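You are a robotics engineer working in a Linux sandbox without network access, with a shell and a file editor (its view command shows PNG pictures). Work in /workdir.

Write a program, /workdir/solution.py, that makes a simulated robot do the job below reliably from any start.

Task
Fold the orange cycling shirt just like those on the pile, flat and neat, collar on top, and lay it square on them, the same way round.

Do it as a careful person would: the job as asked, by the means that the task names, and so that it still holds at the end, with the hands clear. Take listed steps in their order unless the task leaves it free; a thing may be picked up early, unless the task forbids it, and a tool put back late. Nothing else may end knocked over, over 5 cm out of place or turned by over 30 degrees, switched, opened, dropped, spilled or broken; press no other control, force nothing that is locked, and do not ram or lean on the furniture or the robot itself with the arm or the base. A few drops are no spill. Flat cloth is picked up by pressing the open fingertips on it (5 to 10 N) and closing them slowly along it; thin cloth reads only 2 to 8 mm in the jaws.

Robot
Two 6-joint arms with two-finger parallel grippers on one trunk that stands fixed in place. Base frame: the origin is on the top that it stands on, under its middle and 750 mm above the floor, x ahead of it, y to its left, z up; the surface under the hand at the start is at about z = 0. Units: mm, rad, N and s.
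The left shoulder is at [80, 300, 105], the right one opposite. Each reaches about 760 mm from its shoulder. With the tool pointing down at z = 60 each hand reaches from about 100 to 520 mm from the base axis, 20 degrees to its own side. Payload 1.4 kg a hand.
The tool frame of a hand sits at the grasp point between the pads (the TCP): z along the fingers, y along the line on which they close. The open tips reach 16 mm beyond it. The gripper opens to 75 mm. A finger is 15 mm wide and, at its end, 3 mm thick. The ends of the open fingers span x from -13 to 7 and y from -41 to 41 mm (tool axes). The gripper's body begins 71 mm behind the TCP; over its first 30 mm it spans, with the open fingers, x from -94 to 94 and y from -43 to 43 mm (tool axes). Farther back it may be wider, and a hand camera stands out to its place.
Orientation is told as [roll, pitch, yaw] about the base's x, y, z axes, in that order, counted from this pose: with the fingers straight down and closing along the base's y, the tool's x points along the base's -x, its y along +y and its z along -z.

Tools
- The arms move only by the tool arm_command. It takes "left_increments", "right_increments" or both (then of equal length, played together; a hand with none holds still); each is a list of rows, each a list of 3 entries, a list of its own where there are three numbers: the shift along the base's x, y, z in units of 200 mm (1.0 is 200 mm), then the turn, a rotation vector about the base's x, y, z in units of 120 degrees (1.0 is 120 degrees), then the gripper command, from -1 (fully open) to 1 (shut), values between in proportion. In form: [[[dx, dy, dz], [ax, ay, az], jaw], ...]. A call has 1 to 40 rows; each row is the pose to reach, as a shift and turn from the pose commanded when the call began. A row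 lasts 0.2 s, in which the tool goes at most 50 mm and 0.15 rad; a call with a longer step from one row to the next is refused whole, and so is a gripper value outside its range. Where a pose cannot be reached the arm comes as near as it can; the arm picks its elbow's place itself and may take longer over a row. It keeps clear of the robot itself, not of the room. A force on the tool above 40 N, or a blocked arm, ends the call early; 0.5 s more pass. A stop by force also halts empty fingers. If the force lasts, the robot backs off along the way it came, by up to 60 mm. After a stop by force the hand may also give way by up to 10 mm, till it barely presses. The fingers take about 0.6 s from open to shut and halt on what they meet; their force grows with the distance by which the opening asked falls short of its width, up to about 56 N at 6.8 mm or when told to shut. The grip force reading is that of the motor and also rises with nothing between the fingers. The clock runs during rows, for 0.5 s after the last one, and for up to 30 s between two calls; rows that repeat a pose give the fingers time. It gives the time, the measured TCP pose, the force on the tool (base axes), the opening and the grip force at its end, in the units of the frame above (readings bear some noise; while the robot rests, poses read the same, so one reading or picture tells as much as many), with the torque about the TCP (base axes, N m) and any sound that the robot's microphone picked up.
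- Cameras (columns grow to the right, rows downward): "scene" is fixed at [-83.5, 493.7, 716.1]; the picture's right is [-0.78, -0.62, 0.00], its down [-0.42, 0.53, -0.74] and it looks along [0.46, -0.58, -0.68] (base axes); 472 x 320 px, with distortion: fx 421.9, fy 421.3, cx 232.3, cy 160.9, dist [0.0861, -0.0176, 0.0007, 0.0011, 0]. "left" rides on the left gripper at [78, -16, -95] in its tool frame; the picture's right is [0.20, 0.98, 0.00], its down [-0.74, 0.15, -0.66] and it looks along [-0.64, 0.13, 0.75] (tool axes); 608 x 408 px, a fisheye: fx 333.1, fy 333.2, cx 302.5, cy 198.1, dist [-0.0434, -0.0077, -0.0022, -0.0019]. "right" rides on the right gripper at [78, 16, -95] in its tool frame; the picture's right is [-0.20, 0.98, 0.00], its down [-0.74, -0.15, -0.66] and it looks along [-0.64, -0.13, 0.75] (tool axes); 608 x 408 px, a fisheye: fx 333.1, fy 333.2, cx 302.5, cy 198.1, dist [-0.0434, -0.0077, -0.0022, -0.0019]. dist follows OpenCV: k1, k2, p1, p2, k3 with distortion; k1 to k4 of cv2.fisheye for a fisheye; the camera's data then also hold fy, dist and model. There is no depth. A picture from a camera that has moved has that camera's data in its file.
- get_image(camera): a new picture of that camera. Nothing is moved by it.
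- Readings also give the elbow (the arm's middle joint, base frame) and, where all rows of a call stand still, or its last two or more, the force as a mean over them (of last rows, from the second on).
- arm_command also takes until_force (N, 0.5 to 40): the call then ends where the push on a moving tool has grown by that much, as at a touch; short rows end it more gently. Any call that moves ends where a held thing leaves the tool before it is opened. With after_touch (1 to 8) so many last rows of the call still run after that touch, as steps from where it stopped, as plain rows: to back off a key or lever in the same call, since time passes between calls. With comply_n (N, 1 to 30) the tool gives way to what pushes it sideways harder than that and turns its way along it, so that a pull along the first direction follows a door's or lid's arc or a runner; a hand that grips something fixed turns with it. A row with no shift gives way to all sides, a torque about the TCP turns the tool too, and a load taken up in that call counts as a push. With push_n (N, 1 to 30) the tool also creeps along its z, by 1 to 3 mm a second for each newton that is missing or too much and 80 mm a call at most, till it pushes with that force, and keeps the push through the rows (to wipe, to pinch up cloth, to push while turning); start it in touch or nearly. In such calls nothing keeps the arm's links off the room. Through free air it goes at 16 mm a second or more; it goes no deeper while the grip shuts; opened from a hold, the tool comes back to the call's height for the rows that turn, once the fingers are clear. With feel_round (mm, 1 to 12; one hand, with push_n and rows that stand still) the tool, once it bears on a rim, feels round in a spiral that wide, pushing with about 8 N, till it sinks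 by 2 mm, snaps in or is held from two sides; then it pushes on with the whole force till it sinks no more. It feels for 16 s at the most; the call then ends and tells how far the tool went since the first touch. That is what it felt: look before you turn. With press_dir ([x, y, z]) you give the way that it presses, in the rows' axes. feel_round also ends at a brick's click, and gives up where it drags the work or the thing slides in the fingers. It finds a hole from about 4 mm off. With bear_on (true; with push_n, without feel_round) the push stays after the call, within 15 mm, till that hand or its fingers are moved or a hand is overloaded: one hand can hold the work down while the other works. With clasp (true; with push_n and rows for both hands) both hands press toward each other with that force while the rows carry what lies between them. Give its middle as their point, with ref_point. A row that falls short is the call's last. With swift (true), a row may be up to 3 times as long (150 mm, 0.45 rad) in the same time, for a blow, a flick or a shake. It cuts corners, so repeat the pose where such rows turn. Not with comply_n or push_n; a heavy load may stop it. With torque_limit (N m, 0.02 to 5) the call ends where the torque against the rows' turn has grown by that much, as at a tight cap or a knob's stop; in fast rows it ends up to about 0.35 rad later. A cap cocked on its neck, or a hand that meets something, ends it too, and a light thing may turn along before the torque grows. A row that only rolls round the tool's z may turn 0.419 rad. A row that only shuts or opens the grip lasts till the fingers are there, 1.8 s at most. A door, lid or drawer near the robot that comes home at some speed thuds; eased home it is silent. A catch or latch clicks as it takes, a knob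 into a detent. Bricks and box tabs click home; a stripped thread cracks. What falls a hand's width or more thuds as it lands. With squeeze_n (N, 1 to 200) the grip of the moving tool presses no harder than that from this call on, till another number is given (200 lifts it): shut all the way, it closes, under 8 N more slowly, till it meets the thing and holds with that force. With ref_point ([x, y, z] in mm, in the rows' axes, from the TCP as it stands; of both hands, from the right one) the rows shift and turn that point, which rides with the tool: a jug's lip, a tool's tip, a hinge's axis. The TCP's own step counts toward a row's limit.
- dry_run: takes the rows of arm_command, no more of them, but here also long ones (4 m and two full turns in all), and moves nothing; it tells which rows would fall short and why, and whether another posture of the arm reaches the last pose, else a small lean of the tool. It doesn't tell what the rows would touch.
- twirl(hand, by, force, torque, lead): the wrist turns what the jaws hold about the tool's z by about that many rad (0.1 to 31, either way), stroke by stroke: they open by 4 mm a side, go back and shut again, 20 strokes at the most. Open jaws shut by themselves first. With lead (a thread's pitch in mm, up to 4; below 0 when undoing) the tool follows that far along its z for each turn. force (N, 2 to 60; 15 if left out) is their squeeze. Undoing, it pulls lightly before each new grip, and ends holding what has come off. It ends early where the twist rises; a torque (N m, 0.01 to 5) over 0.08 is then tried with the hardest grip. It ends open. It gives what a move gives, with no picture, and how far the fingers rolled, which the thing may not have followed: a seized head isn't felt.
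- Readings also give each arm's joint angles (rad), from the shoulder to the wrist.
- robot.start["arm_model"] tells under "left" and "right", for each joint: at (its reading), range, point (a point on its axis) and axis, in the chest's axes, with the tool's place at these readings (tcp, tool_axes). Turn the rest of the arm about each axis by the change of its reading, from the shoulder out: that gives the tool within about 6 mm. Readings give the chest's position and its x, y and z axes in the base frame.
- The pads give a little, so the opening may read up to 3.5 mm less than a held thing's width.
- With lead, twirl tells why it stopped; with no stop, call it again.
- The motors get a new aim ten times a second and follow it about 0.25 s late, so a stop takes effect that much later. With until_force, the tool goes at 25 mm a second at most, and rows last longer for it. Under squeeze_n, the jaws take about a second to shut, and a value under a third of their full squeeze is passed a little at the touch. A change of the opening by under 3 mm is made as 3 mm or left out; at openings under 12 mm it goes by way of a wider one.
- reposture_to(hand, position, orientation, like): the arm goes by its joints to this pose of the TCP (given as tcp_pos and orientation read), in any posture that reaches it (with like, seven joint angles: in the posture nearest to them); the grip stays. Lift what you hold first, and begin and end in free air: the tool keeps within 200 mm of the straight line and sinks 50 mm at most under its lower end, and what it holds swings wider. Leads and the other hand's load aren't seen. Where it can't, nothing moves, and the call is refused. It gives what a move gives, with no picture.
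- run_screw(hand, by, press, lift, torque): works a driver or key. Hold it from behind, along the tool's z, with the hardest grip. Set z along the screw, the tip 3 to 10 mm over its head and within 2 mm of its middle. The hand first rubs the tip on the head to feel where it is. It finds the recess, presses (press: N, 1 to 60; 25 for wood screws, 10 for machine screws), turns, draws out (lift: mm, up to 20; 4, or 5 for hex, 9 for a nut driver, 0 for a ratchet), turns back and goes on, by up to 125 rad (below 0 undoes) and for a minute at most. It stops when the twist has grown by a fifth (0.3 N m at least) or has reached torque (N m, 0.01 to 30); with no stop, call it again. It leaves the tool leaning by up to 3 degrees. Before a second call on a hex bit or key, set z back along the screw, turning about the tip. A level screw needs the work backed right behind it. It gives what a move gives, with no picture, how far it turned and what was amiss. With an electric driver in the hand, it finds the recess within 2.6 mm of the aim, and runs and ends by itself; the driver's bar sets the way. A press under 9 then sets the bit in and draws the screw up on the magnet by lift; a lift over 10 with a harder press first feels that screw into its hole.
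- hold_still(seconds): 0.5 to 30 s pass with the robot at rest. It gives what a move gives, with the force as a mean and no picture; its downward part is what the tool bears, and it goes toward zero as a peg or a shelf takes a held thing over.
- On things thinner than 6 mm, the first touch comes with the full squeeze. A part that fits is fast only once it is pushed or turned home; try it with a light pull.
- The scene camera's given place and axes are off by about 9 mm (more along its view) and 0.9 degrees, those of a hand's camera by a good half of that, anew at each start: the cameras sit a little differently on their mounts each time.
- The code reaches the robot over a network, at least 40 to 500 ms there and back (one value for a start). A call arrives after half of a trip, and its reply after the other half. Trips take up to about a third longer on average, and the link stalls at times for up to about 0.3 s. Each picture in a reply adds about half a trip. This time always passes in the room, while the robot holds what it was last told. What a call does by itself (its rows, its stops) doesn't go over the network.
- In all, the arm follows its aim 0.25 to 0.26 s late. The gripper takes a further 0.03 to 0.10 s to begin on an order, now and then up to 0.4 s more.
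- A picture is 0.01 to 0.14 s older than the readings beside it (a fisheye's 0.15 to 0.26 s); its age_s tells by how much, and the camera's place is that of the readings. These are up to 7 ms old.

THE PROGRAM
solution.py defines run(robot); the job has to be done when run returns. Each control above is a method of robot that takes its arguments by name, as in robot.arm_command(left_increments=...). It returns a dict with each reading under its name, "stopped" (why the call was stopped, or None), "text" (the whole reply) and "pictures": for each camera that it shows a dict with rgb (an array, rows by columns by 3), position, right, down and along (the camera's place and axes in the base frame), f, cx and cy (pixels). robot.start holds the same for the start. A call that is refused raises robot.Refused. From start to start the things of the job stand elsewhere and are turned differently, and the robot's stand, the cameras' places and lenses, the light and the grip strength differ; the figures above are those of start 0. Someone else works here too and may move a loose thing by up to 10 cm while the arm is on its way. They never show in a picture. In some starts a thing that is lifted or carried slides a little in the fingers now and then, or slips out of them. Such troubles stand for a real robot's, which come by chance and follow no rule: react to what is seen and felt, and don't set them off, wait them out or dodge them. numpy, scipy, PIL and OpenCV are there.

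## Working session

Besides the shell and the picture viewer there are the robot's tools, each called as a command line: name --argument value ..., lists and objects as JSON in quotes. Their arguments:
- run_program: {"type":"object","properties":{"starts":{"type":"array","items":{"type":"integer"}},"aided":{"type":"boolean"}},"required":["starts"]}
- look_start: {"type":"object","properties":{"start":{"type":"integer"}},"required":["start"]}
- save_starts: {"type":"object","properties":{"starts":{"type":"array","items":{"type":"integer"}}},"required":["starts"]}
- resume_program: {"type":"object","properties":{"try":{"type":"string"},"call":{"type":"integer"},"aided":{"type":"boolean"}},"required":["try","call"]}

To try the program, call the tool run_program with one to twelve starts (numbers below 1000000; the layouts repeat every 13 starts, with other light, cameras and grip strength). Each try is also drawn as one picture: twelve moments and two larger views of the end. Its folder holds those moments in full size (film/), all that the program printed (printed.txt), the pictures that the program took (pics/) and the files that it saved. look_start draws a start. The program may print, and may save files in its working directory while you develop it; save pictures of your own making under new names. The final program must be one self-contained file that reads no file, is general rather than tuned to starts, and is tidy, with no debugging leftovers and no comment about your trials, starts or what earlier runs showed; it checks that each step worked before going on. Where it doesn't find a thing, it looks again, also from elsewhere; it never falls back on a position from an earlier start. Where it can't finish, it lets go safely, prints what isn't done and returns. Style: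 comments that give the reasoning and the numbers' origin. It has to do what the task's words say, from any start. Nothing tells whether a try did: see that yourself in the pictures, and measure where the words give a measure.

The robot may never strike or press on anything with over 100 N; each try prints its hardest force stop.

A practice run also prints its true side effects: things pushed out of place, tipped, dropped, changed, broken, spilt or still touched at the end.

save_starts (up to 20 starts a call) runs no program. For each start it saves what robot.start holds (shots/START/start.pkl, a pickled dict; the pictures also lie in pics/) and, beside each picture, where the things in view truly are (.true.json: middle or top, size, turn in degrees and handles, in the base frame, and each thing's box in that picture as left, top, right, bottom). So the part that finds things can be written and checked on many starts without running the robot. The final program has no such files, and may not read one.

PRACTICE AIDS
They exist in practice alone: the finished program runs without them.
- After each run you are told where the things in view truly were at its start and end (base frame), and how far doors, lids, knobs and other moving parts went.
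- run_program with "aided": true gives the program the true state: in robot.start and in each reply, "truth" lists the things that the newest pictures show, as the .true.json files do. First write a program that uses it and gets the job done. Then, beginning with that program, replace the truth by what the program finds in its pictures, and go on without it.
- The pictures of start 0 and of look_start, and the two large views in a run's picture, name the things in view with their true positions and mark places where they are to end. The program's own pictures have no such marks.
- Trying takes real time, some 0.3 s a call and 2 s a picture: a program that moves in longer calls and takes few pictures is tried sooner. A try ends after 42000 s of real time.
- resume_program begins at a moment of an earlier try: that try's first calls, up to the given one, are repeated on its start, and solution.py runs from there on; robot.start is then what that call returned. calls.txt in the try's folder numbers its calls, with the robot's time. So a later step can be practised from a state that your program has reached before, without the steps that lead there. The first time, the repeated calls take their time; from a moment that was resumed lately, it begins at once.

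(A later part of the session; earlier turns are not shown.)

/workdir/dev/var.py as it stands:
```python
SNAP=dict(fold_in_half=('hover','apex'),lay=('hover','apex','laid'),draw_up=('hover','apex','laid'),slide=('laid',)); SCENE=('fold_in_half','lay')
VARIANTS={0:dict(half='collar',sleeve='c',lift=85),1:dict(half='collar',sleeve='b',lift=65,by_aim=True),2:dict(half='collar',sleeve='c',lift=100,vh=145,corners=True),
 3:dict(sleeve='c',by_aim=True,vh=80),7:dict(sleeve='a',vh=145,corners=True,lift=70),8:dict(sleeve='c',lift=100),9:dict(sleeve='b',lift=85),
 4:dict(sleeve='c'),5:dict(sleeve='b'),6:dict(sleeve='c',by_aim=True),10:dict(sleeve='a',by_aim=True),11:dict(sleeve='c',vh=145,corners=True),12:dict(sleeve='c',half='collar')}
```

View /workdir/dev/m.png

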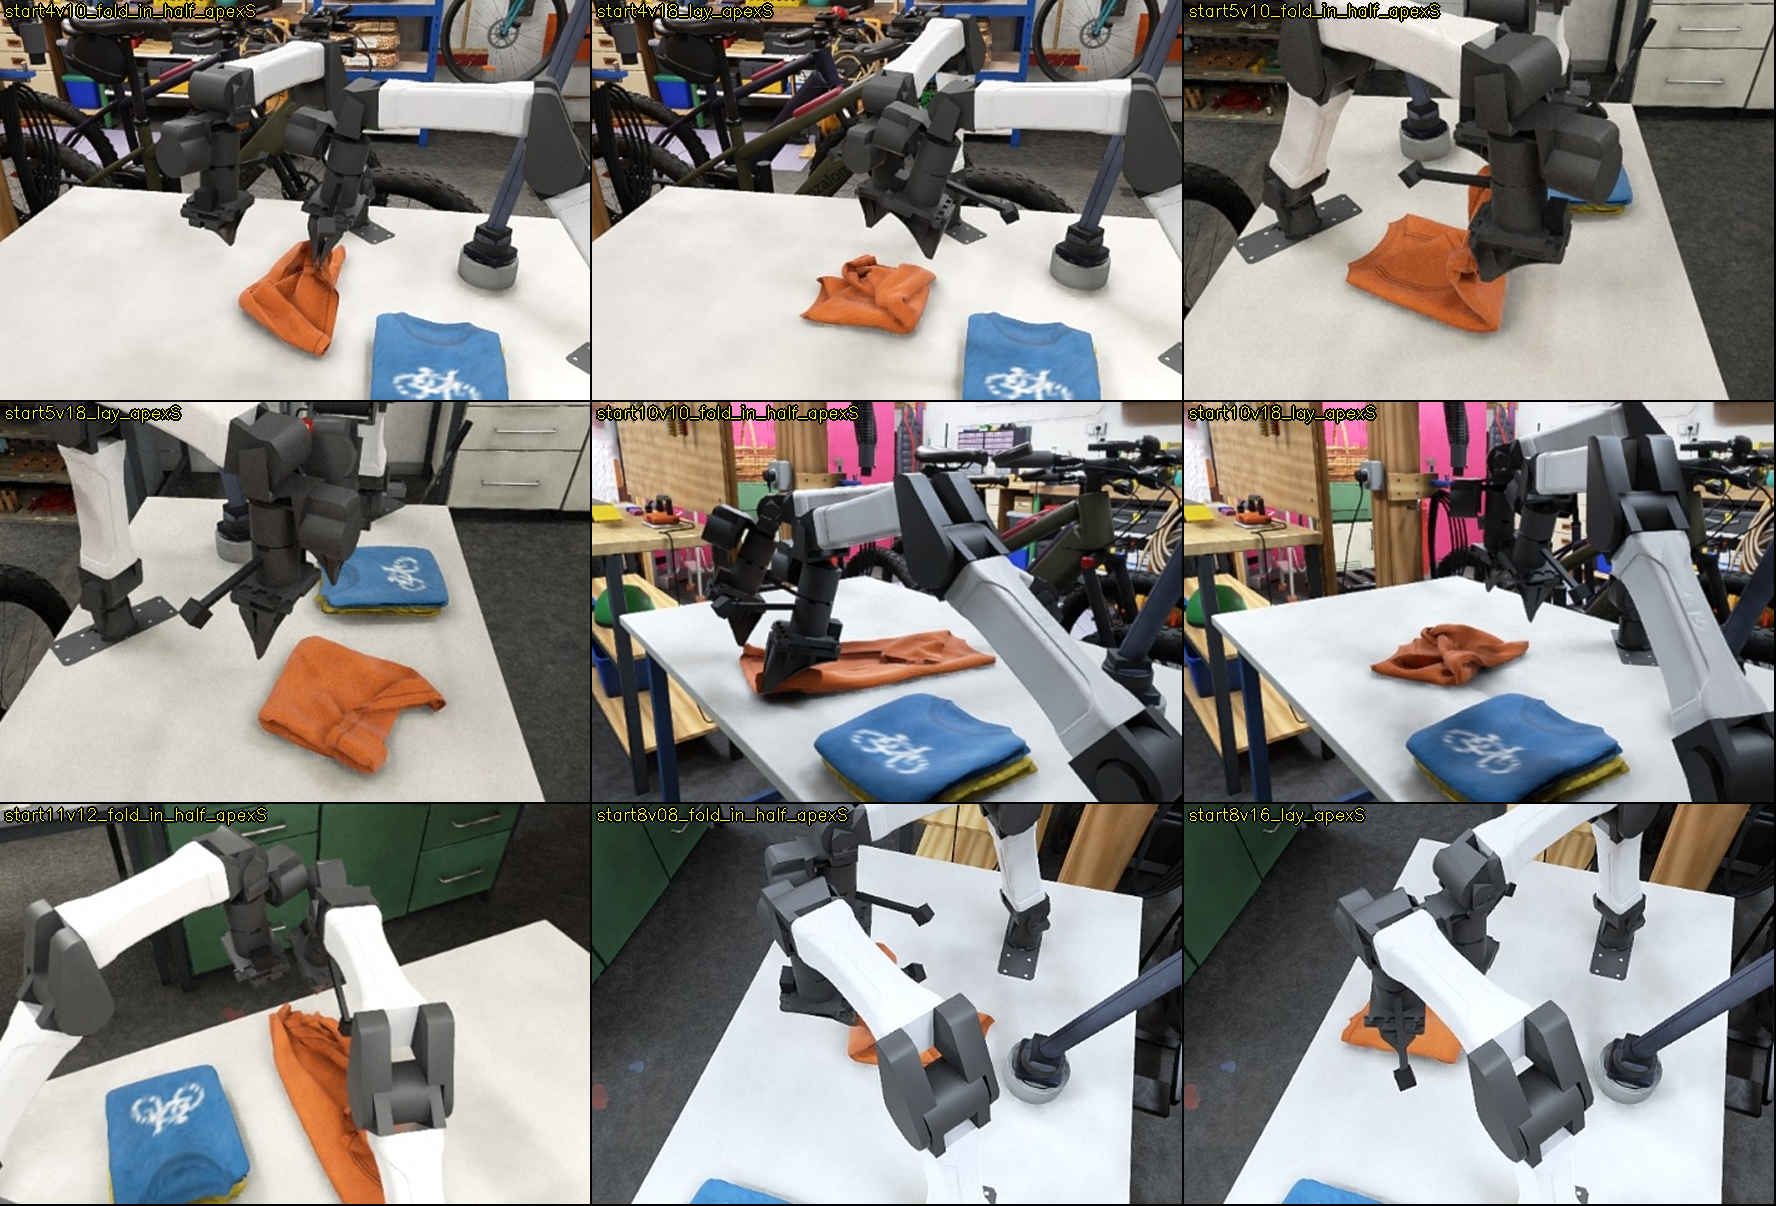

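```bash
cd /workdir && ls . src dev runs | head -100 && cat build.sh && wc -l src/*.py dev/*.py && cat src/a_base.py
```

```text
.:
build.sh
dev
log.txt
pics
runs
shots
solution.py
src
start0
views.pkl

dev:
cal.py
cal2.py
cal3.py
caldata.pkl
e1.py
e2.py
e3.py
fake.py
hooks.py
lib.py
m.png
map.py
mont.py
reach.py
search.py
show.py
summ.py
t.py
tcal.py
tpile.py
var.py
viz.py

runs:
002_start1
003_start1
004_start0
004_start1
004_start2
004_start3
004_start7
004_start8
005_start0
005_start11
005_start2
005_start4
005_start6
005_start9
006_start0
006_start1
006_start10
006_start11
006_start2
006_start3
006_start4
006_start5
006_start6
006_start7
006_start8
006_start9
007_start0
007_start1
007_start10
007_start11
007_start12
007_start2
007_start3
007_start4
007_start5
007_start7
007_start8
007_start9

src:
a_base.py
b_see.py
c_pile.py
d_job.py
cat src/a_base.py src/b_see.py src/c_pile.py src/d_job.py dev/hooks.py dev/var.py > solution.py
  308 src/a_base.py
  183 src/b_see.py
   68 src/c_pile.py
  355 src/d_job.py
   45 dev/cal.py
   34 dev/cal2.py
   37 dev/cal3.py
   22 dev/e1.py
   43 dev/e2.py
   37 dev/e3.py
   70 dev/fake.py
   69 dev/hooks.py
  233 dev/lib.py
   20 dev/map.py
   11 dev/mont.py
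   10 dev/reach.py
   13 dev/search.py
   11 dev/show.py
    8 dev/summ.py
    7 dev/t.py
   17 dev/tcal.py
   23 dev/tpile.py
    4 dev/var.py
   27 dev/viz.py
 1655 total
import cv2
import numpy as np
from scipy.ndimage import map_coordinates
from scipy.optimize import least_squares
from scipy.spatial import cKDTree
from scipy.spatial.transform import Rotation

HANDS = ("left", "right")
DOWN = np.diag([-1.0, 1.0, -1.0])   # tool axes at orientation [0, 0, 0]
TIP = np.array([-3.0, 0.0, 16.0])   # middle of the fingertips in the tool frame
OPENING = 75.0


class Trouble(Exception):
    """A step has failed in a way that the program cannot mend."""


def note(*words):
    pass


# ---------------------------------------------------------------- geometry

def unit(v):
    v = np.asarray(v, float)
    return v / (np.linalg.norm(v) + 1e-12)


def turn(vector):
    return Rotation.from_rotvec(vector).as_matrix()


def turn_vector(matrix):
    return Rotation.from_matrix(matrix).as_rotvec()


def bearing(v):
    return np.arctan2(v[1], v[0])


def toward(angle):
    return np.array([np.cos(angle), np.sin(angle)])


def wrap(angle):
    return (angle + np.pi) % (2 * np.pi) - np.pi


def at(xy, z):
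    return np.array([xy[0], xy[1], z], float)


def limit(v, most):
    return v * min(1.0, most / (np.linalg.norm(v) + 1e-12))


class Frame:
    """A garment's own axes on the table: u from collar to hem, v to the left of that."""

    def __init__(self, origin, angle):
        self.origin, self.angle = np.array(origin, float), float(angle)
        self.axes = np.array([toward(angle), toward(angle + np.pi / 2)])

    def world(self, uv):
        return self.origin + np.asarray(uv, float) @ self.axes

    def local(self, xy):
        return (np.asarray(xy, float) - self.origin) @ self.axes.T

    def moved(self, uv, by=0.0):
        return Frame(self.world(uv), self.angle + by)


def edge_distance(points, polygon):
    """Distance of each point from an anticlockwise polygon, positive outside."""
    side = np.roll(polygon, -1, 0) - polygon
    d = points[:, None] - polygon
    t = np.clip((d * side).sum(-1) / (side * side).sum(-1), 0, 1)
    r = d - t[..., None] * side
    i = (r * r).sum(-1).argmin(1)
    r, side = r[np.arange(len(points)), i], side[i]
    return np.hypot(*r.T) * np.sign(r[:, 0] * side[:, 1] - r[:, 1] * side[:, 0])


def along_line(corners, step=4.0):
    """Evenly spaced points on a line through the given corners."""
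    corners = np.asarray(corners, float)
    s = np.r_[0, np.cumsum(np.linalg.norm(np.diff(corners, axis=0), axis=1))]
    t = np.linspace(0, s[-1], max(2, int(s[-1] / step)))
    return np.c_[np.interp(t, s, corners[:, 0]), np.interp(t, s, corners[:, 1])]


# ---------------------------------------------------------------- the arms

class Arm:
    """One arm: its kinematics, the errors of its readings and its motions.

    Postures (q) are true joint angles, that is readings plus `offsets`; only `play`
    turns them into commands."""

    JOINTS = [0, 1, 3, 4, 5, 6]     # the third entry of the readings is no joint
    STIFFNESS = np.array([80, 80, 80, 10, 10, 10.0])    # N m per rad

    def __init__(self, robot, hand):
        self.robot, self.hand, self.reading = robot, hand, robot.start
        model = robot.start["arm_model"][hand]
        chest = np.array(robot.start["chest position"], float)
        self.q0 = np.array(model["at"])[self.JOINTS]
        self.points = np.array(model["point"])[self.JOINTS] + chest
        self.axes = np.array([unit(a) for a in np.array(model["axis"])[self.JOINTS]])
        self.cross = np.array([np.cross(np.eye(3), a) for a in self.axes])
        self.tcp0 = np.array(model["tcp"]) + chest
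        self.tool0 = Rotation.from_matrix(np.array(model["tool_axes"]).T).as_matrix()
        self.base = self.points[0, :2]
        ranges = np.array(model["range"])[self.JOINTS]
        self.low, self.high = ranges[:, 0] + 0.08, ranges[:, 1] - 0.08
        self.low[2] = 0.75          # a nearly straight arm follows its aim badly
        self.offsets = np.zeros(6)
        self.mount = np.zeros(6)    # the camera's turn and shift on its mount, in tool axes
        self.aim = self.read_pose()
        self.opening, self.unsure = OPENING, False
        picture = robot.start["pictures"][hand]
        place, tool = self.aim
        self.lens = {k: v for k, v in picture.items() if k != "rgb"}
        self.camera = tool.T @ (picture["position"] - place)
        self.camera_axes = np.array([picture["right"], picture["down"], picture["along"]]) @ tool

    def read(self, what):
        return np.array(self.reading[f"{self.hand}_{what}"], float)

    def read_pose(self):
        return self.read("tcp_pos"), Rotation.from_euler("xyz", self.read("orientation")).as_matrix() @ DOWN

    def posture(self):
        return self.read("joint angles")[self.JOINTS] + self.offsets

    def chain(self, q):
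        """TCP, tool axes, and a point and the axis of each joint."""
        R, t, points, axes = np.eye(3), np.zeros(3), [], []
        for point, axis, K, d in zip(self.points, self.axes, self.cross, q - self.q0):
            points.append(R @ point + t)
            axes.append(R @ axis)
            step = np.eye(3) + np.sin(d) * K + (1 - np.cos(d)) * K @ K
            t, R = t + R @ (point - step @ point), R @ step
        return R @ self.tcp0 + t, R @ self.tool0, np.array(points), np.array(axes)

    def tip(self, q=None):
        place, tool = self.chain(self.posture() if q is None else q)[:2]
        return place + tool @ TIP, tool

    def solve(self, tip, heading, near=None, lean=(0, 0), level=False, floor=0.0, partner=None):
        """Posture with the fingertips at `tip`, closing along `heading`, and its cost.

        The fingers point as nearly down (or along `lean`) as the reach allows, with the camera
        and the gripper's rail clear of the arm's base, the mast, `floor` and the other hand, whose
        tips are at `partner`. `level` keeps both tips equally high, as a pinch needs."""
        wanted = turn([lean[1], -lean[0], 0]) @ [0, 0, -1.0]

        def misfit(q):
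            p, tool, points, _ = self.chain(q)
            p, elbow = p + tool @ TIP, points[2]
            camera = p + tool @ (self.camera - TIP)
            rails = [p + tool @ [0, y, -100.0] for y in (-85, 85)]
            # Clearances at which dry_run still finds the robot's body free, plus 8 mm.
            crowding = [115 - np.hypot(*(camera[:2] - self.base)), 52 - np.hypot(*camera[:2]), floor + 42 - camera[2]]
            crowding += [max(36 - np.hypot(*r[:2]), 75 - np.hypot(*(r[:2] - self.base)), floor + 35 - r[2]) for r in rails]
            # The elbow stays over the table, clear of the room behind it.
            crowding += [0.5 * max(0, abs(elbow[1]) - 260) - 30 - elbow[0]]
            if partner is not None:     # each hand keeps to its own half
                gap = (partner - tip)[:2]
                crowding += [(part - tip)[:2] @ unit(gap) + 35 - np.linalg.norm(gap) / 2 for part in (camera, points[4])]
            return np.r_[3 * (p - tip), 20 * (tool[:, 2] - wanted), 40 * wrap(bearing(tool[:, 1]) - heading),
                         (150 if level else 0) * tool[2, 1], np.maximum(crowding, 0)]

        if near is None:
            azimuth, way = bearing(tip[:2] - self.base), self.axes[0, 2]
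            near = np.r_[azimuth * way, self.q0[1:5], way * wrap(azimuth + np.pi / 2 - heading)]
        fit = least_squares(misfit, np.clip(near, self.low + 1e-3, self.high - 1e-3),
                            bounds=(self.low, self.high), ftol=1e-4, xtol=1e-4, max_nfev=40)
        return fit.x, np.sqrt(2 * fit.cost)

    def plan(self, way, level=1, partner=None):
        """Postures through the waypoints (tip, heading, lean), the first `level` of them level, with
        the jaws whichever way round suits the whole way best. Returns them and the worst cost."""
        best = None
        for flip in (0, np.pi):
            postures, worst = [], 0
            for i, (tip, heading, lean) in enumerate(way):
                q, cost = self.solve(tip, heading + flip, postures[-1] if postures else None, lean, i < level,
                                     partner=partner and partner[i][0])
                postures.append(q)
                worst = max(worst, cost * (1.5 if i < level else 1))
                if best and worst > best[1]:
                    break
            if not best or worst < best[1]:
                best = postures, worst
        return best

    def shifted(self, q, by, level=False):
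        """The posture with the fingertips moved by so much."""
        tip, tool = self.tip(q)
        return self.solve(tip + by, bearing(tool[:, 1]), q, level=level)[0]

    def aimed_posture(self):
        q = self.posture() - self.offsets
        for _ in range(4):
            place, tool, points, axes = self.chain(q)
            J = np.vstack([np.cross(axes, place - points).T, 200 * axes.T])
            error = np.r_[self.aim[0] - place, 200 * turn_vector(self.aim[1] @ tool.T)]
            q = q + np.linalg.solve(J.T @ J + 10 * np.eye(6), J.T @ error)
        return q + self.offsets

    def row_count(self, a, b, step, swing):
        """How many rows lead from posture a to b, each of `step` mm and `swing` rad at most."""
        poses = [self.chain(a + (b - a) * f)[:2] for f in np.linspace(0, 1, 9)]
        return int(np.ceil(8 * max(max(np.linalg.norm(p[0] - o[0]) / step, np.linalg.norm(turn_vector(p[1] @ o[1].T)) / swing)
                                   for o, p in zip(poses, poses[1:]))))

    def pressed(self, q, newtons):
        """The aim that makes the soft joints press the fingertips straight down from posture q."""
        _, _, points, axes = self.chain(q)
        torques = np.cross(axes, self.tip(q)[0] - points)[:, 2] * -newtons / 1000
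        return q + torques / self.STIFFNESS

    def travel(self, q, opening=None):
        """A quick move through free air."""
        stopped = move({self: [q, q]}, 125, opening, swift=True)
        if stopped:
            raise Trouble(f"the {self.hand} arm was stopped on its way ({stopped})")

    def park(self):
        """Folded up and swung 35 degrees outward, out of the other arm's way and view."""
        q = np.array([-0.6, 0.0, 1.5, 1.3, np.pi / 2, 0.0])
        if np.abs(self.posture() - q).max() > 0.2:
            self.travel(q)

    def view_posture(self, points, side=0):
        """The high posture whose camera sees the points best. The wrist is rolled far over, to
        either `side`, since only then the camera looks down past the fingers."""
        free = free_field(self.hand, 14)
        best, now = None, self.posture()
        swings = np.arange(-1.0, 1.6, 0.06)
        c, s = np.cos(swings * self.axes[0, 2])[:, None], np.sin(swings * self.axes[0, 2])[:, None]
        x, y = (points - self.base).T
        swung = np.stack([c * x + s * y + self.base[0], c * y - s * x + self.base[1], 0 * c * x], -1)
        for shoulder, elbow in ((-0.15, 0.95), (0.0, 0.9), (0.25, 0.78), (0.1, 1.1), (0.5, 0.78)):
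            for yaw, roll in ((0.55, 1.3), (0.35, 1.6), (0.3, 1.9), (0.1, 1.95), (-0.1, 1.95)):
                for way in (side,) if side else (1, -1):
                    q = np.array([0, shoulder, elbow, 1.43, np.pi / 2 - way * yaw, way * roll])
                    place, tool = self.chain(q)[:2]
                    eye = place + tool @ self.camera
                    px = project(self.lens, (swung - eye) @ tool @ self.camera_axes.T).round().astype(int)
                    seen = free[px[..., 1].clip(0, free.shape[0] - 1), px[..., 0].clip(0, free.shape[1] - 1)]
                    steep = (eye[2] / np.linalg.norm(swung - eye, axis=-1)).min(1)
                    score = 4 * seen.mean(1) + steep - 0.015 * abs(q[5] - now[5])
                    for hand_part in (eye, place + tool @ [44, 0, -165.0]):
                        dx, dy = hand_part[:2] - self.base
                        ahead = self.base[0] + c[:, 0] * dx - s[:, 0] * dy
                        score -= ahead < 170        # keeps the hand well ahead of the mast
                    if not best or score.max() > best[0]:
                        best = score.max(), np.r_[swings[score.argmax()], q[1:]]
        return best[1]

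    def picture(self):
        return View(self.robot.get_image(camera=self.hand)["pictures"][self.hand], self)

    def look(self, points, side=0):
        self.travel(self.view_posture(np.asarray(points, float), side), 0)
        return self.picture()


def move(ways, step, opening=None, touching=False, **options):
    """Leads one arm or both through their postures, in time with each other and in rows of `step` mm
    at most. `opening` may be a list, with one for each posture. Returns why the robot stopped, or None."""
    arms = list(ways)
    now = [arm.aimed_posture() for arm in arms]
    openings = np.broadcast_to(arms[0].opening if opening is None else opening, len(ways[arms[0]]))
    jaws, rows = arms[0].opening if np.ndim(opening) else openings[0], []
    for goals, wanted in zip(zip(*ways.values()), openings):
        n = max(1, *(arm.row_count(a, b, step, 0.39 if options.get("swift") else 0.13) for arm, a, b in zip(arms, now, goals)))
        rows += [([a + (b - a) * i / n for a, b in zip(now, goals)], jaws + (wanted - jaws) * i / n) for i in range(1, n + 1)]
        now, jaws = goals, wanted
    for first in range(0, len(rows), 40):
        increments, aims = {arm.hand + "_increments": [] for arm in arms}, {}
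        for postures, jaws in rows[first:first + 40]:
            for arm, q in zip(arms, postures):
                place, tool = aims[arm] = arm.chain(q - arm.offsets)[:2]
                increments[arm.hand + "_increments"].append(
                    [((place - arm.aim[0]) / 200).tolist(), (turn_vector(tool @ arm.aim[1].T) / np.radians(120)).tolist(),
                     float(np.clip(1 - 2 * jaws / OPENING, -1, 1))])
        reading = arms[0].robot.arm_command(**increments, **options)
        for arm, (place, tool) in aims.items():
            arm.reading, arm.opening = reading, jaws
            got, got_tool = arm.read_pose()
            note("moved", arm, rows, (place, tool), options)
            if reading["stopped"]:
                arm.aim = got, got_tool
            elif touching:
                arm.aim, arm.unsure = (place, tool), arm.unsure or "push_n" in options
            else:
                # Joint friction explains up to 12 mm. Beyond that, or after a push, the robot has
                # moved its own aim, and the next rows make up for it.
                arm.aim = (got + limit(place - got, 4.0 if arm.unsure else 12.0),
                           turn(limit(turn_vector(tool @ got_tool.T), 0.04)) @ got_tool)
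                arm.unsure = False
        if reading["stopped"]:
            return reading["stopped"]
    return None
```

```bash
cd /workdir && cat src/d_job.py && cat dev/hooks.py dev/var.py
```

```text
# ---------------------------------------------------------------- handling cloth

P = dict(vh=90, sleeve='c', corners=False, hem_v=0, apex=0.7, push=6, by_aim=False, half='hem', half_apex=0.65,
         lift=85, finish='two', lay_back=25, lay_slope=0.85, hem_open=48)

RING = np.array([toward(a) for a in np.arange(0, 6.2, 0.5)])


def mirror(point, a, b):
    d = unit(np.subtract(b, a))
    return 2 * (a + d * ((np.asarray(point) - a) @ d)) - point


def arc(start, end, headings, rise, z_end):
    """Waypoints that turn a flap over. Cloth does not stretch, so the tips must stay inside the half
    circle about the crease: they rise by the share `rise` of its radius."""
    radius = np.linalg.norm(end - start) / 2
    return [(at(start + (end - start) * f, 10 + (z_end - 10) * f + (rise * radius - 10) * np.sin(np.pi * f)**0.8),
             headings[0] + (headings[1] - headings[0]) * f, (0, 0)) for f in (0.12, 0.3, 0.5, 0.7, 0.88, 1.0)]


def part(ways, first, last=None):
    return {arm: postures[first:last] for arm, postures in ways.items()}


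def press(grips, opening):
    """Sets the open fingertips down from above; `grips` gives each arm's posture there.
    Returns the aims and the options that keep them pressing."""
    over = {arm: arm.shifted(q, [0, 0, 55], True) for arm, q in grips.items()}
    for arm in sorted(grips, key=lambda arm: -arm.tip()[0][2]):
        if arm.tip()[0][2] > 150:
            arm.travel(arm.shifted(over[arm], [0, 0, 55]), opening)
    move({arm: [q] for arm, q in over.items()}, 40, opening)
    note("hover", *grips)
    # Leaning, the 20 mm wide tips touch with a corner.
    down = {arm: arm.shifted(q, [0, 0, 10 * abs(arm.tip(q)[1][2, 0]) - 4], True) for arm, q in grips.items()}
    move({arm: [q] for arm, q in down.items()}, 16, touching=True)
    if P['by_aim']:
        down = {arm: arm.pressed(arm.shifted(q, [0, 0, arm.tip()[0][2] - arm.tip(q)[0][2]], True), P['push'] + 4) for arm, q in down.items()}
        return down, {}
    return down, dict(push_n=P['push'])


def pinch(grips, opening):
    down, options = press(grips, opening)
    move({arm: [q] * 9 for arm, q in down.items()}, 16, [opening] + list(np.linspace(opening, 0, 8)), touching=True, **options)
    note("shut", *grips)
    move({arm: [arm.shifted(q, [0, 0, 24], True)] for arm, q in grips.items()}, 14)
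    note("pinched", *grips)
    return all(arm.read("finger_gap") > 0.7 for arm in grips)


def let_go(arms, forward, opening=30):
    """Opens while moving on by `forward`, so that no finger rakes the flap back, and rises."""
    ways = {}
    for arm in arms:
        opened = arm.shifted(arm.aimed_posture(), at(forward, 0))
        ways[arm] = [(arm.aimed_posture() + opened) / 2, opened, arm.shifted(opened, [0, 0, 12]), arm.shifted(opened, [0, 0, 60])]
    move(ways, 20, [opening / 2] + [opening] * 3)


def fit_box(points, frame):
    """Frame (from the middle), length and width of a packet's outline that lies roughly along `frame`."""
    for _ in range(2):
        left, right = side_lines(frame.local(points))
        frame = frame.moved([0, (left[1] + right[1]) / 2], np.arctan((left[0] + right[0]) / 2))
    u = frame.local(points)[:, 0]
    near, far = np.percentile(u, [2, 94])
    left, right = side_lines(frame.local(points) - [(near + far) / 2, 0])
    return frame.moved([(near + far) / 2, 0]), far - near, left[1] - right[1]


class Job:
    last = None

    def __init__(self, robot):
        self.robot = robot
        self.arms = [Arm(robot, hand) for hand in HANDS]
        self.frame = self.shirt = self.pile = None

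    def nearest(self, point):
        return min(self.arms, key=lambda arm: np.linalg.norm(arm.base - point))

    def alone(self, arm):
        for other in self.arms:
            if other is not arm:
                other.park()
        self.last = arm
        return arm

    def choose(self, ways, level=1):
        """The arm that goes one of these ways with least strain, and its postures."""
        plans = [(arm, *arm.plan(way, level)) for arm in self.arms for way in ways
                 if max(np.linalg.norm(w[0][:2] - arm.base) for w in way) < 700]
        if not plans or min(p[2] for p in plans) > 60:
            raise Trouble("the cloth is out of reach")
        arm, postures, cost = min(plans, key=lambda p: p[2])
        note("plan", arm, cost)
        return self.alone(arm), postures

    def both(self, one, other):
        """Each arm's postures for two ways side by side."""
        ways = sorted((one, other), key=lambda way: -way[0][0][1])
        plans = {arm: arm.plan(way, 1, partner) for arm, way, partner in zip(self.arms, ways, ways[::-1])}
        for arm, plan in plans.items():
            note("plan", arm, plan[1])
        if max(plan[1] for plan in plans.values()) > 60:
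            raise Trouble("the cloth is out of reach")
        return {arm: plan[0] for arm, plan in plans.items()}

    def look(self, region):
        arm = min(self.arms, key=lambda a: np.linalg.norm(a.base - region.mean(0)) - 120 * (a is self.last))
        return self.alone(arm).look(region)

    def survey(self):
        views = [View(self.robot.start["pictures"][arm.hand], arm) for arm in self.arms]
        seen = np.vstack([view.shirt_outline(2.5) for view in views])
        middle = np.clip(np.median(seen, axis=0), [330, -260], [430, 260]) if len(seen) else np.array([350.0, 0])
        near = self.nearest(middle)
        views.append(self.alone(near).look(middle + 250 * RING))
        frame, misfit = find_flat_shirt(views[-1].shirt_outline(2.5))
        outline = frame.world(along_line(Shirt().outline, 60))
        for arm in sorted(self.arms, key=lambda a: a is not near):
            self.alone(arm)
            if arm is not near:
                views.append(arm.look(outline))
            first = np.sign(arm.posture()[5])
            # One view from low down, with the wrist as it is when it pinches.
            middle = frame.world([200, 0]) - arm.base
            out = np.clip((np.linalg.norm(middle) - 420) / 400, 0, 0.6)
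            arm.travel(np.array([bearing(middle) * arm.axes[0, 2], 0.1 + out, 1.5 - out, 1.43, np.pi / 2, 0]))
            views.append(arm.picture())
            views.append(arm.look(outline, -first))
        self.frame, self.shirt, misfit = calibrate(views, frame)
        note("calibrated", self, misfit)
        for arm, place in ((self.arms[0], (310, 460)), (self.arms[0], (270, 120)))[int(self.frame.origin[1] < -200):]:
            self.pile = find_pile(self.alone(arm).look(np.array(place) + 170 * RING), 42)
            if self.pile:
                break
        else:
            raise Trouble("no pile")
        self.half_width = self.pile.width / 2 + 3
        note("pile", self)

    def watch(self, folded=(), reach=260):
        """Looks at the shirt from above, brings its frame up to date and returns its outline in it.
        The marks are the edges that folding leaves in place: collar, mid-hem and any unfolded side."""
        shirt = self.shirt
        view = self.look(self.frame.world([(u, v) for u in (-30, 120, 280, shirt.length + 20) for v in (-reach, 0, reach)]))
        outline = view.shirt_outline(4)
        marks = [along_line(np.vstack([shirt.half[3::-1], shirt.half[1:4] * [1, -1]]), 3),
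                 along_line([(shirt.length, -60), (shirt.length, 60)], 6)]
        marks += [along_line(shirt.half[4:] * [1, side], 25) for side in (1, -1) if side not in folded]
        self.frame, share = follow(self.frame, np.vstack(marks), outline)
        note("watch", self, view, share)
        return self.frame.local(outline)

    def watch_packet(self):
        view = self.look(self.frame.origin + 175 * RING)
        self.frame, self.length, self.width = fit_box(view.shirt_outline(12), self.frame)
        note("packet", self, view)

    def turn_over(self, held, heading, opening, target, swing, forward, rise):
        """Pinches the cloth at `held` and lays that point on the target (all in the shirt's frame)."""
        f = self.frame
        start, end, heading = f.world(held), f.world(target), f.angle + heading
        arm, postures = self.choose([[(at(start, 2), heading, (0, 0))] + arc(start, end, (heading, heading + swing), rise, 14)])
        if not pinch({arm: postures[0]}, opening):
            let_go([arm], np.zeros(2))
            return False
        move({arm: postures[1:]}, 25)
        note("laid", arm)
        let_go([arm], forward @ f.axes)
        return True

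    def fold_sleeve(self, side):
        cuff = self.shirt.cuff * [1, side]
        inward = unit((cuff[0] - cuff[1])[::-1] * [1, -1]) * -side
        crease = np.array([(0, side * (self.half_width + 3)), (self.shirt.length, side * P['vh'])])
        depth, opening, across, drawn = dict(a=(2, 36, 0, 16), b=(20, 30, 0, 12), c=(10, 36, np.pi / 2, 0))[P['sleeve']]
        held = cuff.mean(0) + depth * inward
        crease = crease - drawn * inward * [[1], [0.3]]
        target = mirror(held, *crease)
        outward = target - mirror(held + inward, *crease)
        return self.turn_over(held, bearing(inward) + across, opening, target, wrap(bearing(outward) - bearing(inward)),
                              outward * (8 if across else 15), P['apex'])

    def fold_corner(self, side, outline):
        near_hem = outline[outline[:, 0] > self.shirt.length - 130]
        corner = near_hem[np.argmax(near_hem @ [0.45, side])]
        distance = np.linalg.norm(near_hem - corner, axis=1)
        inward = unit(near_hem[(distance > 25) & (distance < 45)].mean(0) - corner)
        note("corner", corner, inward)
        target = np.array([self.shirt.length - 14, side * (P['hem_v'] + 12)])
        across = unit(inward + [0, -side])
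        return self.turn_over(corner + 12 * inward, bearing(across), 40, target, wrap(-side * np.pi / 2 - bearing(across)),
                              np.array([0, -15 * side]), 0.6)

    def slide(self, point, goal, turns=(0,)):
        """Slides the shirt into the frame `goal` under two fingertips set on it about `point`."""
        a, b = self.frame.world(point), goal.world(point)
        b = b + 8 * unit(b - a)
        ways = []
        for extra in turns:
            swing = wrap(goal.angle - self.frame.angle) + extra
            if abs(swing) < 3.9:
                for first in (0, np.pi / 4, np.pi / 2, -np.pi / 4) if len(turns) > 1 else (0,):
                    ways.append([(at(a + (b - a) * f, 4), self.frame.angle + first + swing * f, (0, 0)) for f in np.linspace(0, 1, 7)])
        arm, postures = self.choose(ways, 7)
        down, options = press({arm: postures[0]}, 74)
        if P['by_aim']:
            lower = down[arm] - arm.pressed(postures[0], P['push'] + 4)
            way = [arm.pressed(q, P['push'] + 4) + lower for q in postures]
        else:
            way = [arm.shifted(q, [0, 0, -4], True) for q in postures]
        move({arm: way[:1] + way}, 16, touching=True, **options)
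        note("laid", arm)
        move({arm: [arm.shifted(postures[-1], at(-8 * unit(b - a), z)) for z in (10, 70)]}, 20)
        self.frame = goal

    def fold_in_half(self, outline):
        f, length = self.frame, self.shirt.length
        left, right = side_lines(outline)
        middle = (left + right) / 2
        if P['half'] == 'hem':
            rim = outline[(outline[:, 0] > length - 45) & (outline[:, 0] < length - 12)]
            edges = rim[:, 1].max(), rim[:, 1].min()
            u0, u1, turn_at = length - 11, 23, 100
        else:
            rim = outline[(outline[:, 0] > 15) & (outline[:, 0] < 45)]
            edges = rim[:, 1].max(), rim[:, 1].min()
            u0, u1, turn_at = 17, length - 6, 325
        half = (edges[0] - edges[1]) / 2
        note("strip", left, right, np.array(edges))
        ways = []
        for side, edge in zip((1, -1), edges):
            start = f.world([u0, edge - side * (P['hem_open'] / 2 - 10)])
            end = f.world([u1, np.polyval(middle, u1) + side * (half - 22)])
            heading = f.angle + np.pi / 2
            way = arc(f.world([u0, edge - side * 22]), end, (heading, heading), P['half_apex'], 26)
            ways.append([(at(start, 2), heading, (0, 0))] + way)
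        ways = self.both(*ways)
        if not pinch({arm: postures[0] for arm, postures in ways.items()}, P['hem_open']):
            note("missed")
        move(part(ways, 1, 4), 25)
        note("apex", *ways)
        move(part(ways, 4), 22)
        note("laid", *ways)
        let_go(ways, toward(f.angle) * 8 * np.sign(u1 - u0))
        self.frame = f.moved([turn_at, 0], 0 if P['half'] == 'hem' else np.pi)
        return True

    def lay(self, goal, height):
        """Lifts the packet by the corners of its fold and lays it down, the other side up, in `goal`."""
        f, half = self.frame, self.width / 2 - 22
        held, hang = self.length / 2 - 6, self.length - 8
        end = self.length / 2 - 8
        ways = []
        for side in (1, -1):
            way = [(at(f.world([held, side * half]), 2), f.angle, (0, 0))]
            way += [(at(f.world([held - 0.5 * hang * s**1.5, side * half]), 20 + hang * s), f.angle, (0, 0)) for s in (0.2, 0.45, 0.7, 1)]
            lifted = f.moved([held - 0.5 * hang, 0])
            first = goal.moved([end - hang - P['lay_back'], 0])
            swing = wrap(goal.angle + np.pi - f.angle)
            for s in (0.33, 0.67, 1):
                between = Frame(lifted.origin + (first.origin - lifted.origin) * s, f.angle + swing * s)
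                way.append((at(between.world([0, side * half]), hang + 20 + max(0, height - 10) * min(1, 3 * s)), between.angle, (0, 0)))
            for s in (0.15, 0.35, 0.55, 0.75, 0.9, 1):
                z = height + 10 + hang * (P['lay_slope'] * (1 - s) + (1 - P['lay_slope']) * np.sqrt(1 - s * s))
                way.append((at(goal.world([end - (hang + P['lay_back']) * (1 - s), -side * half]), z), f.angle + swing, -0.4 * s * toward(goal.angle)))
            ways.append(way)
        ways = self.both(*ways)
        if not pinch({arm: postures[0] for arm, postures in ways.items()}, 42):
            note("missed")
        move(part(ways, 1, 8), 24)
        note("apex", *ways)
        move(part(ways, 8, 11), 18)
        note("apex", *ways)
        move(part(ways, 11), 15)
        note("laid", *ways)
        let_go(ways, 18 * toward(goal.angle), 36)
        self.frame = goal

    def draw_up(self):
        """Draws the packet from beside the pile onto it, by its near edge."""
        f, pile = self.frame, self.pile
        way_on = unit(pile.frame.origin - f.origin)
        u, v = way_on @ f.axes.T
        side = np.sign(v)
        held = np.array([np.clip(u / abs(v) * self.width / 2, -80, 80), side * (self.width / 2 - 8)])
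        a, b = f.world(held), pile.frame.world(held)
        total = np.linalg.norm(b - a)
        step = total - pile.width / abs(v)
        note("draw", held, total, step)
        heights = [(0, 2), (0.3 * step, 0.6 * P['lift']), (0.7 * step, P['lift']), (step + 50, P['lift']), (step + 110, pile.height + 18), (total, pile.height + 12)]
        heading = f.angle + np.pi / 2
        arm, postures = self.choose([[(at(a + (b - a) * s / total, z), heading + wrap(pile.frame.angle - f.angle) * s / total, (0, 0)) for s, z in heights]])
        if not pinch({arm: postures[0]}, 46):
            note("missed")
        move({arm: postures[1:3]}, 14)
        note("apex", arm)
        move({arm: postures[3:4]}, 14)
        note("apex", arm)
        move({arm: postures[4:]}, 14)
        note("laid", arm)
        let_go([arm], 18 * side * pile.frame.axes[1], 36)

    def run(self):
        self.survey()
        self.watch()
        self.fold_sleeve(1)
        self.watch([1])
        self.fold_sleeve(-1)
        outline = self.watch([1, -1], 150)
        aside = self.frame.origin[1] < -200
        if aside:
            self.slide([205, 0], Frame((185, -258), np.radians(30)))
            outline = self.watch([1, -1], 150)
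        if P['corners']:
            self.fold_corner(1, outline)
            outline = self.watch([1, -1], 150)
            self.fold_corner(-1, outline)
            outline = self.watch([1, -1], 130)
        self.fold_in_half(outline)
        self.watch_packet()
        pile = self.pile.frame
        beside = Frame(pile.origin - [0, 285], pile.angle) if not aside else pile.moved([0, -265])
        if P['half'] == 'hem':
            bench = Frame((410, -130), np.radians(205)) if aside else Frame((370, 0), np.pi)
            self.slide([0, 0], bench, (0, 2 * np.pi, -2 * np.pi))
            self.watch_packet()
            if aside:
                self.lay(pile, self.pile.height)
            else:
                self.lay(Frame((360, 20), 0), 0)
                self.watch_packet()
                self.slide([0, 0], beside)
        else:
            self.slide([0, 0], beside, (0, 2 * np.pi, -2 * np.pi))
        if not (aside and P['half'] == 'hem'):
            self.watch_packet()
            self.draw_up()
        note("final", self, self.look(pile.origin + 170 * RING))
        for arm in self.arms:
            arm.park()


def run(robot):
    job = Job(robot)
    try:
        job.run()
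    except Trouble as trouble:
        print("Not done:", trouble)


# ======================= development only =======================
import warnings; warnings.simplefilter('ignore')
import time as _time, pickle as _pickle, traceback as _tb
_S = dict(n=0, t0=_time.time(), views=[], job=None)
def _log(*a):
    with open('log.txt', 'a') as f: print(*a, file=f)
def _top(view, frame, z, ur, vr, res=1.0):
    U, V = np.meshgrid(np.arange(*ur, res), np.arange(*vr, res), indexing='ij')
    xy = frame.world(np.stack([U, V], -1)); c, A = view.pose()
    uv = project(view.lens, (np.dstack([xy, np.full(U.shape, z)]) - c) @ A.T).astype(np.float32)
    im = cv2.remap(np.ascontiguousarray(view.rgb[:, :, ::-1]), uv[..., 0], uv[..., 1], cv2.INTER_CUBIC)
    for u in range(-200, 600, 50):
        for v in range(-300, 301, 50):
            cv2.circle(im, (int((v - vr[0]) / res), int((u - ur[0]) / res)), 1, (255, 0, 0) if u and v else (0, 160, 0), -1)
    return im
def _save(im, tag):
    _S['n'] += 1; cv2.imwrite(f"v{_S['n']:02d}_{tag}.jpg", im, [1, 93])
def _keep(tag, view, frame):
    _S['views'].append(dict(tag=tag, hand=view.arm.hand, lens=view.lens, pose=view.pose(), shut=view.shut, origin=frame.origin, angle=frame.angle))
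    _pickle.dump(_S['views'], open('views.pkl', 'wb'))
_S['moves'] = []
def note(what, *a):
    r = np.round; job = _S['job']
    if what in ('hover', 'shut', 'pinched', 'apex', 'laid'):
        if what == 'pinched': _log('GAP', job.stage, *[x.read('finger_gap') for x in a])
        if what in SNAP.get(job.stage, ()):
            for arm in a:
                v = arm.picture(); _keep(what, v, job.frame); _save(v.rgb[:, :, ::-1], job.stage + '_' + what + arm.hand[0])
            if what in ('apex', 'laid') and job.stage in SCENE: _save(job.robot.get_image(camera='scene')['pictures']['scene']['rgb'][:, :, ::-1], job.stage + '_' + what + 'S')
    elif what == 'moved':
        arm, rows, aim, o = a; tip, tool = arm.tip(); err = arm.read_pose()[0] - aim[0]; R = arm.reading
        _S['moves'].append(dict(hand=arm.hand, aim=aim, q=arm.posture() - arm.offsets, F=arm.read('wrist_force'), T=arm.read('wrist_torque'), o=o, text=R.get('text'), unsure=arm.unsure, n=len(rows)))
        _pickle.dump(_S['moves'], open('moves.pkl', 'wb'))
        _log(f" t={R['time']:.1f} {arm.hand[0]} n={len(rows)} tip {r(tip)} err {r(err)} lean {np.degrees(np.arccos(-tool[2,2])):.0f} hd {np.degrees(bearing(tool[:,1])):.0f} F {arm.read('wrist_force')} gap {arm.read('finger_gap')} q {r(arm.posture(),1)}", *o, R['stopped'] or '')
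        if R['stopped']: print('stop', job.stage, R['stopped'][:60])
    elif what == 'plan': _log('PLAN', a[0].hand, round(a[1], 1))
    elif what == 'calibrated': _log('CAL', r(job.frame.origin), r(np.degrees(job.frame.angle), 1), r(job.shirt.corner), r(a[1], 2), [r(np.degrees(x.offsets), 1) for x in job.arms])
    elif what == 'pile': p = job.pile; _log('PILE', r(p.frame.origin), r(np.degrees(p.frame.angle), 1), r(p.length), r(p.width))
    elif what == 'watch':
        _log('WATCH', a[1].arm.hand, r(job.frame.origin), r(np.degrees(job.frame.angle), 1), r(a[2], 2)); _keep(what, a[1], job.frame)
        _save(_top(a[1], job.frame, 6, (-50, 470), (-190, 190)), 'top')
    elif what == 'packet':
        _log('PACKET', a[1].arm.hand, r(job.frame.origin), r(np.degrees(job.frame.angle), 1), r(job.length), r(job.width)); _keep(what, a[1], job.frame)
        _save(_top(a[1], job.frame, 14, (-160, 160), (-150, 150), .7), 'pack')
    elif what == 'final':
        _keep(what, a[1], job.pile.frame); _save(_top(a[1], job.pile.frame, 55, (-160, 160), (-150, 150), .7), 'final')
    else: _log(what.upper(), *[r(x, 2) if isinstance(x, (np.ndarray, float)) else x for x in a])
def _staged(name):
    fn = getattr(Job, name)
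    def g(self, *a, **k):
        self.stage = name; _log('==', name); out = fn(self, *a, **k)
        if out is False and name != 'draw_near': _log('FAILED', name); print('failed', name)
        return out
    setattr(Job, name, g)
for _n in ('survey', 'fold_sleeve', 'fold_corner', 'slide', 'fold_in_half', 'lay', 'draw_up'): _staged(_n)
_init = Job.__init__
def _init2(self, robot): _init(self, robot); _S['job'] = self
Job.__init__ = _init2
_run = run
def run(robot):
    if 'truth' in robot.start:
        neck = [t for t in robot.start['truth'] if 'orange' in t['name']][0]['neck']
        key = {78: 0, 94: 1 if neck[1] > 20 else 3, 71: 2, 301: 4, 268: 5, 293: 6, 75: 7, 82: 8, 86: 9, 290: 10, 273: 11, 291: 12}[int(neck[0])]
        P.update(VARIANTS.get(key, {})); _log('VARIANT', VARIANTS.get(key))
    try: _run(robot)
    except Exception: _log(_tb.format_exc()); print(_tb.format_exc()[-120:])
    _log('real', round(_time.time() - _S['t0']))
SNAP=dict(fold_in_half=('hover','apex'),lay=('hover','apex','laid'),draw_up=('hover','apex','laid'),slide=('laid',)); SCENE=('fold_in_half','lay')
VARIANTS={0:dict(half='collar',sleeve='c',lift=85),1:dict(half='collar',sleeve='b',lift=65,by_aim=True),2:dict(half='collar',sleeve='c',lift=100,vh=145,corners=True),
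 3:dict(sleeve='c',by_aim=True,vh=80),7:dict(sleeve='a',vh=145,corners=True,lift=70),8:dict(sleeve='c',lift=100),9:dict(sleeve='b',lift=85),
 4:dict(sleeve='c'),5:dict(sleeve='b'),6:dict(sleeve='c',by_aim=True),10:dict(sleeve='a',by_aim=True),11:dict(sleeve='c',vh=145,corners=True),12:dict(sleeve='c',half='collar')}
```

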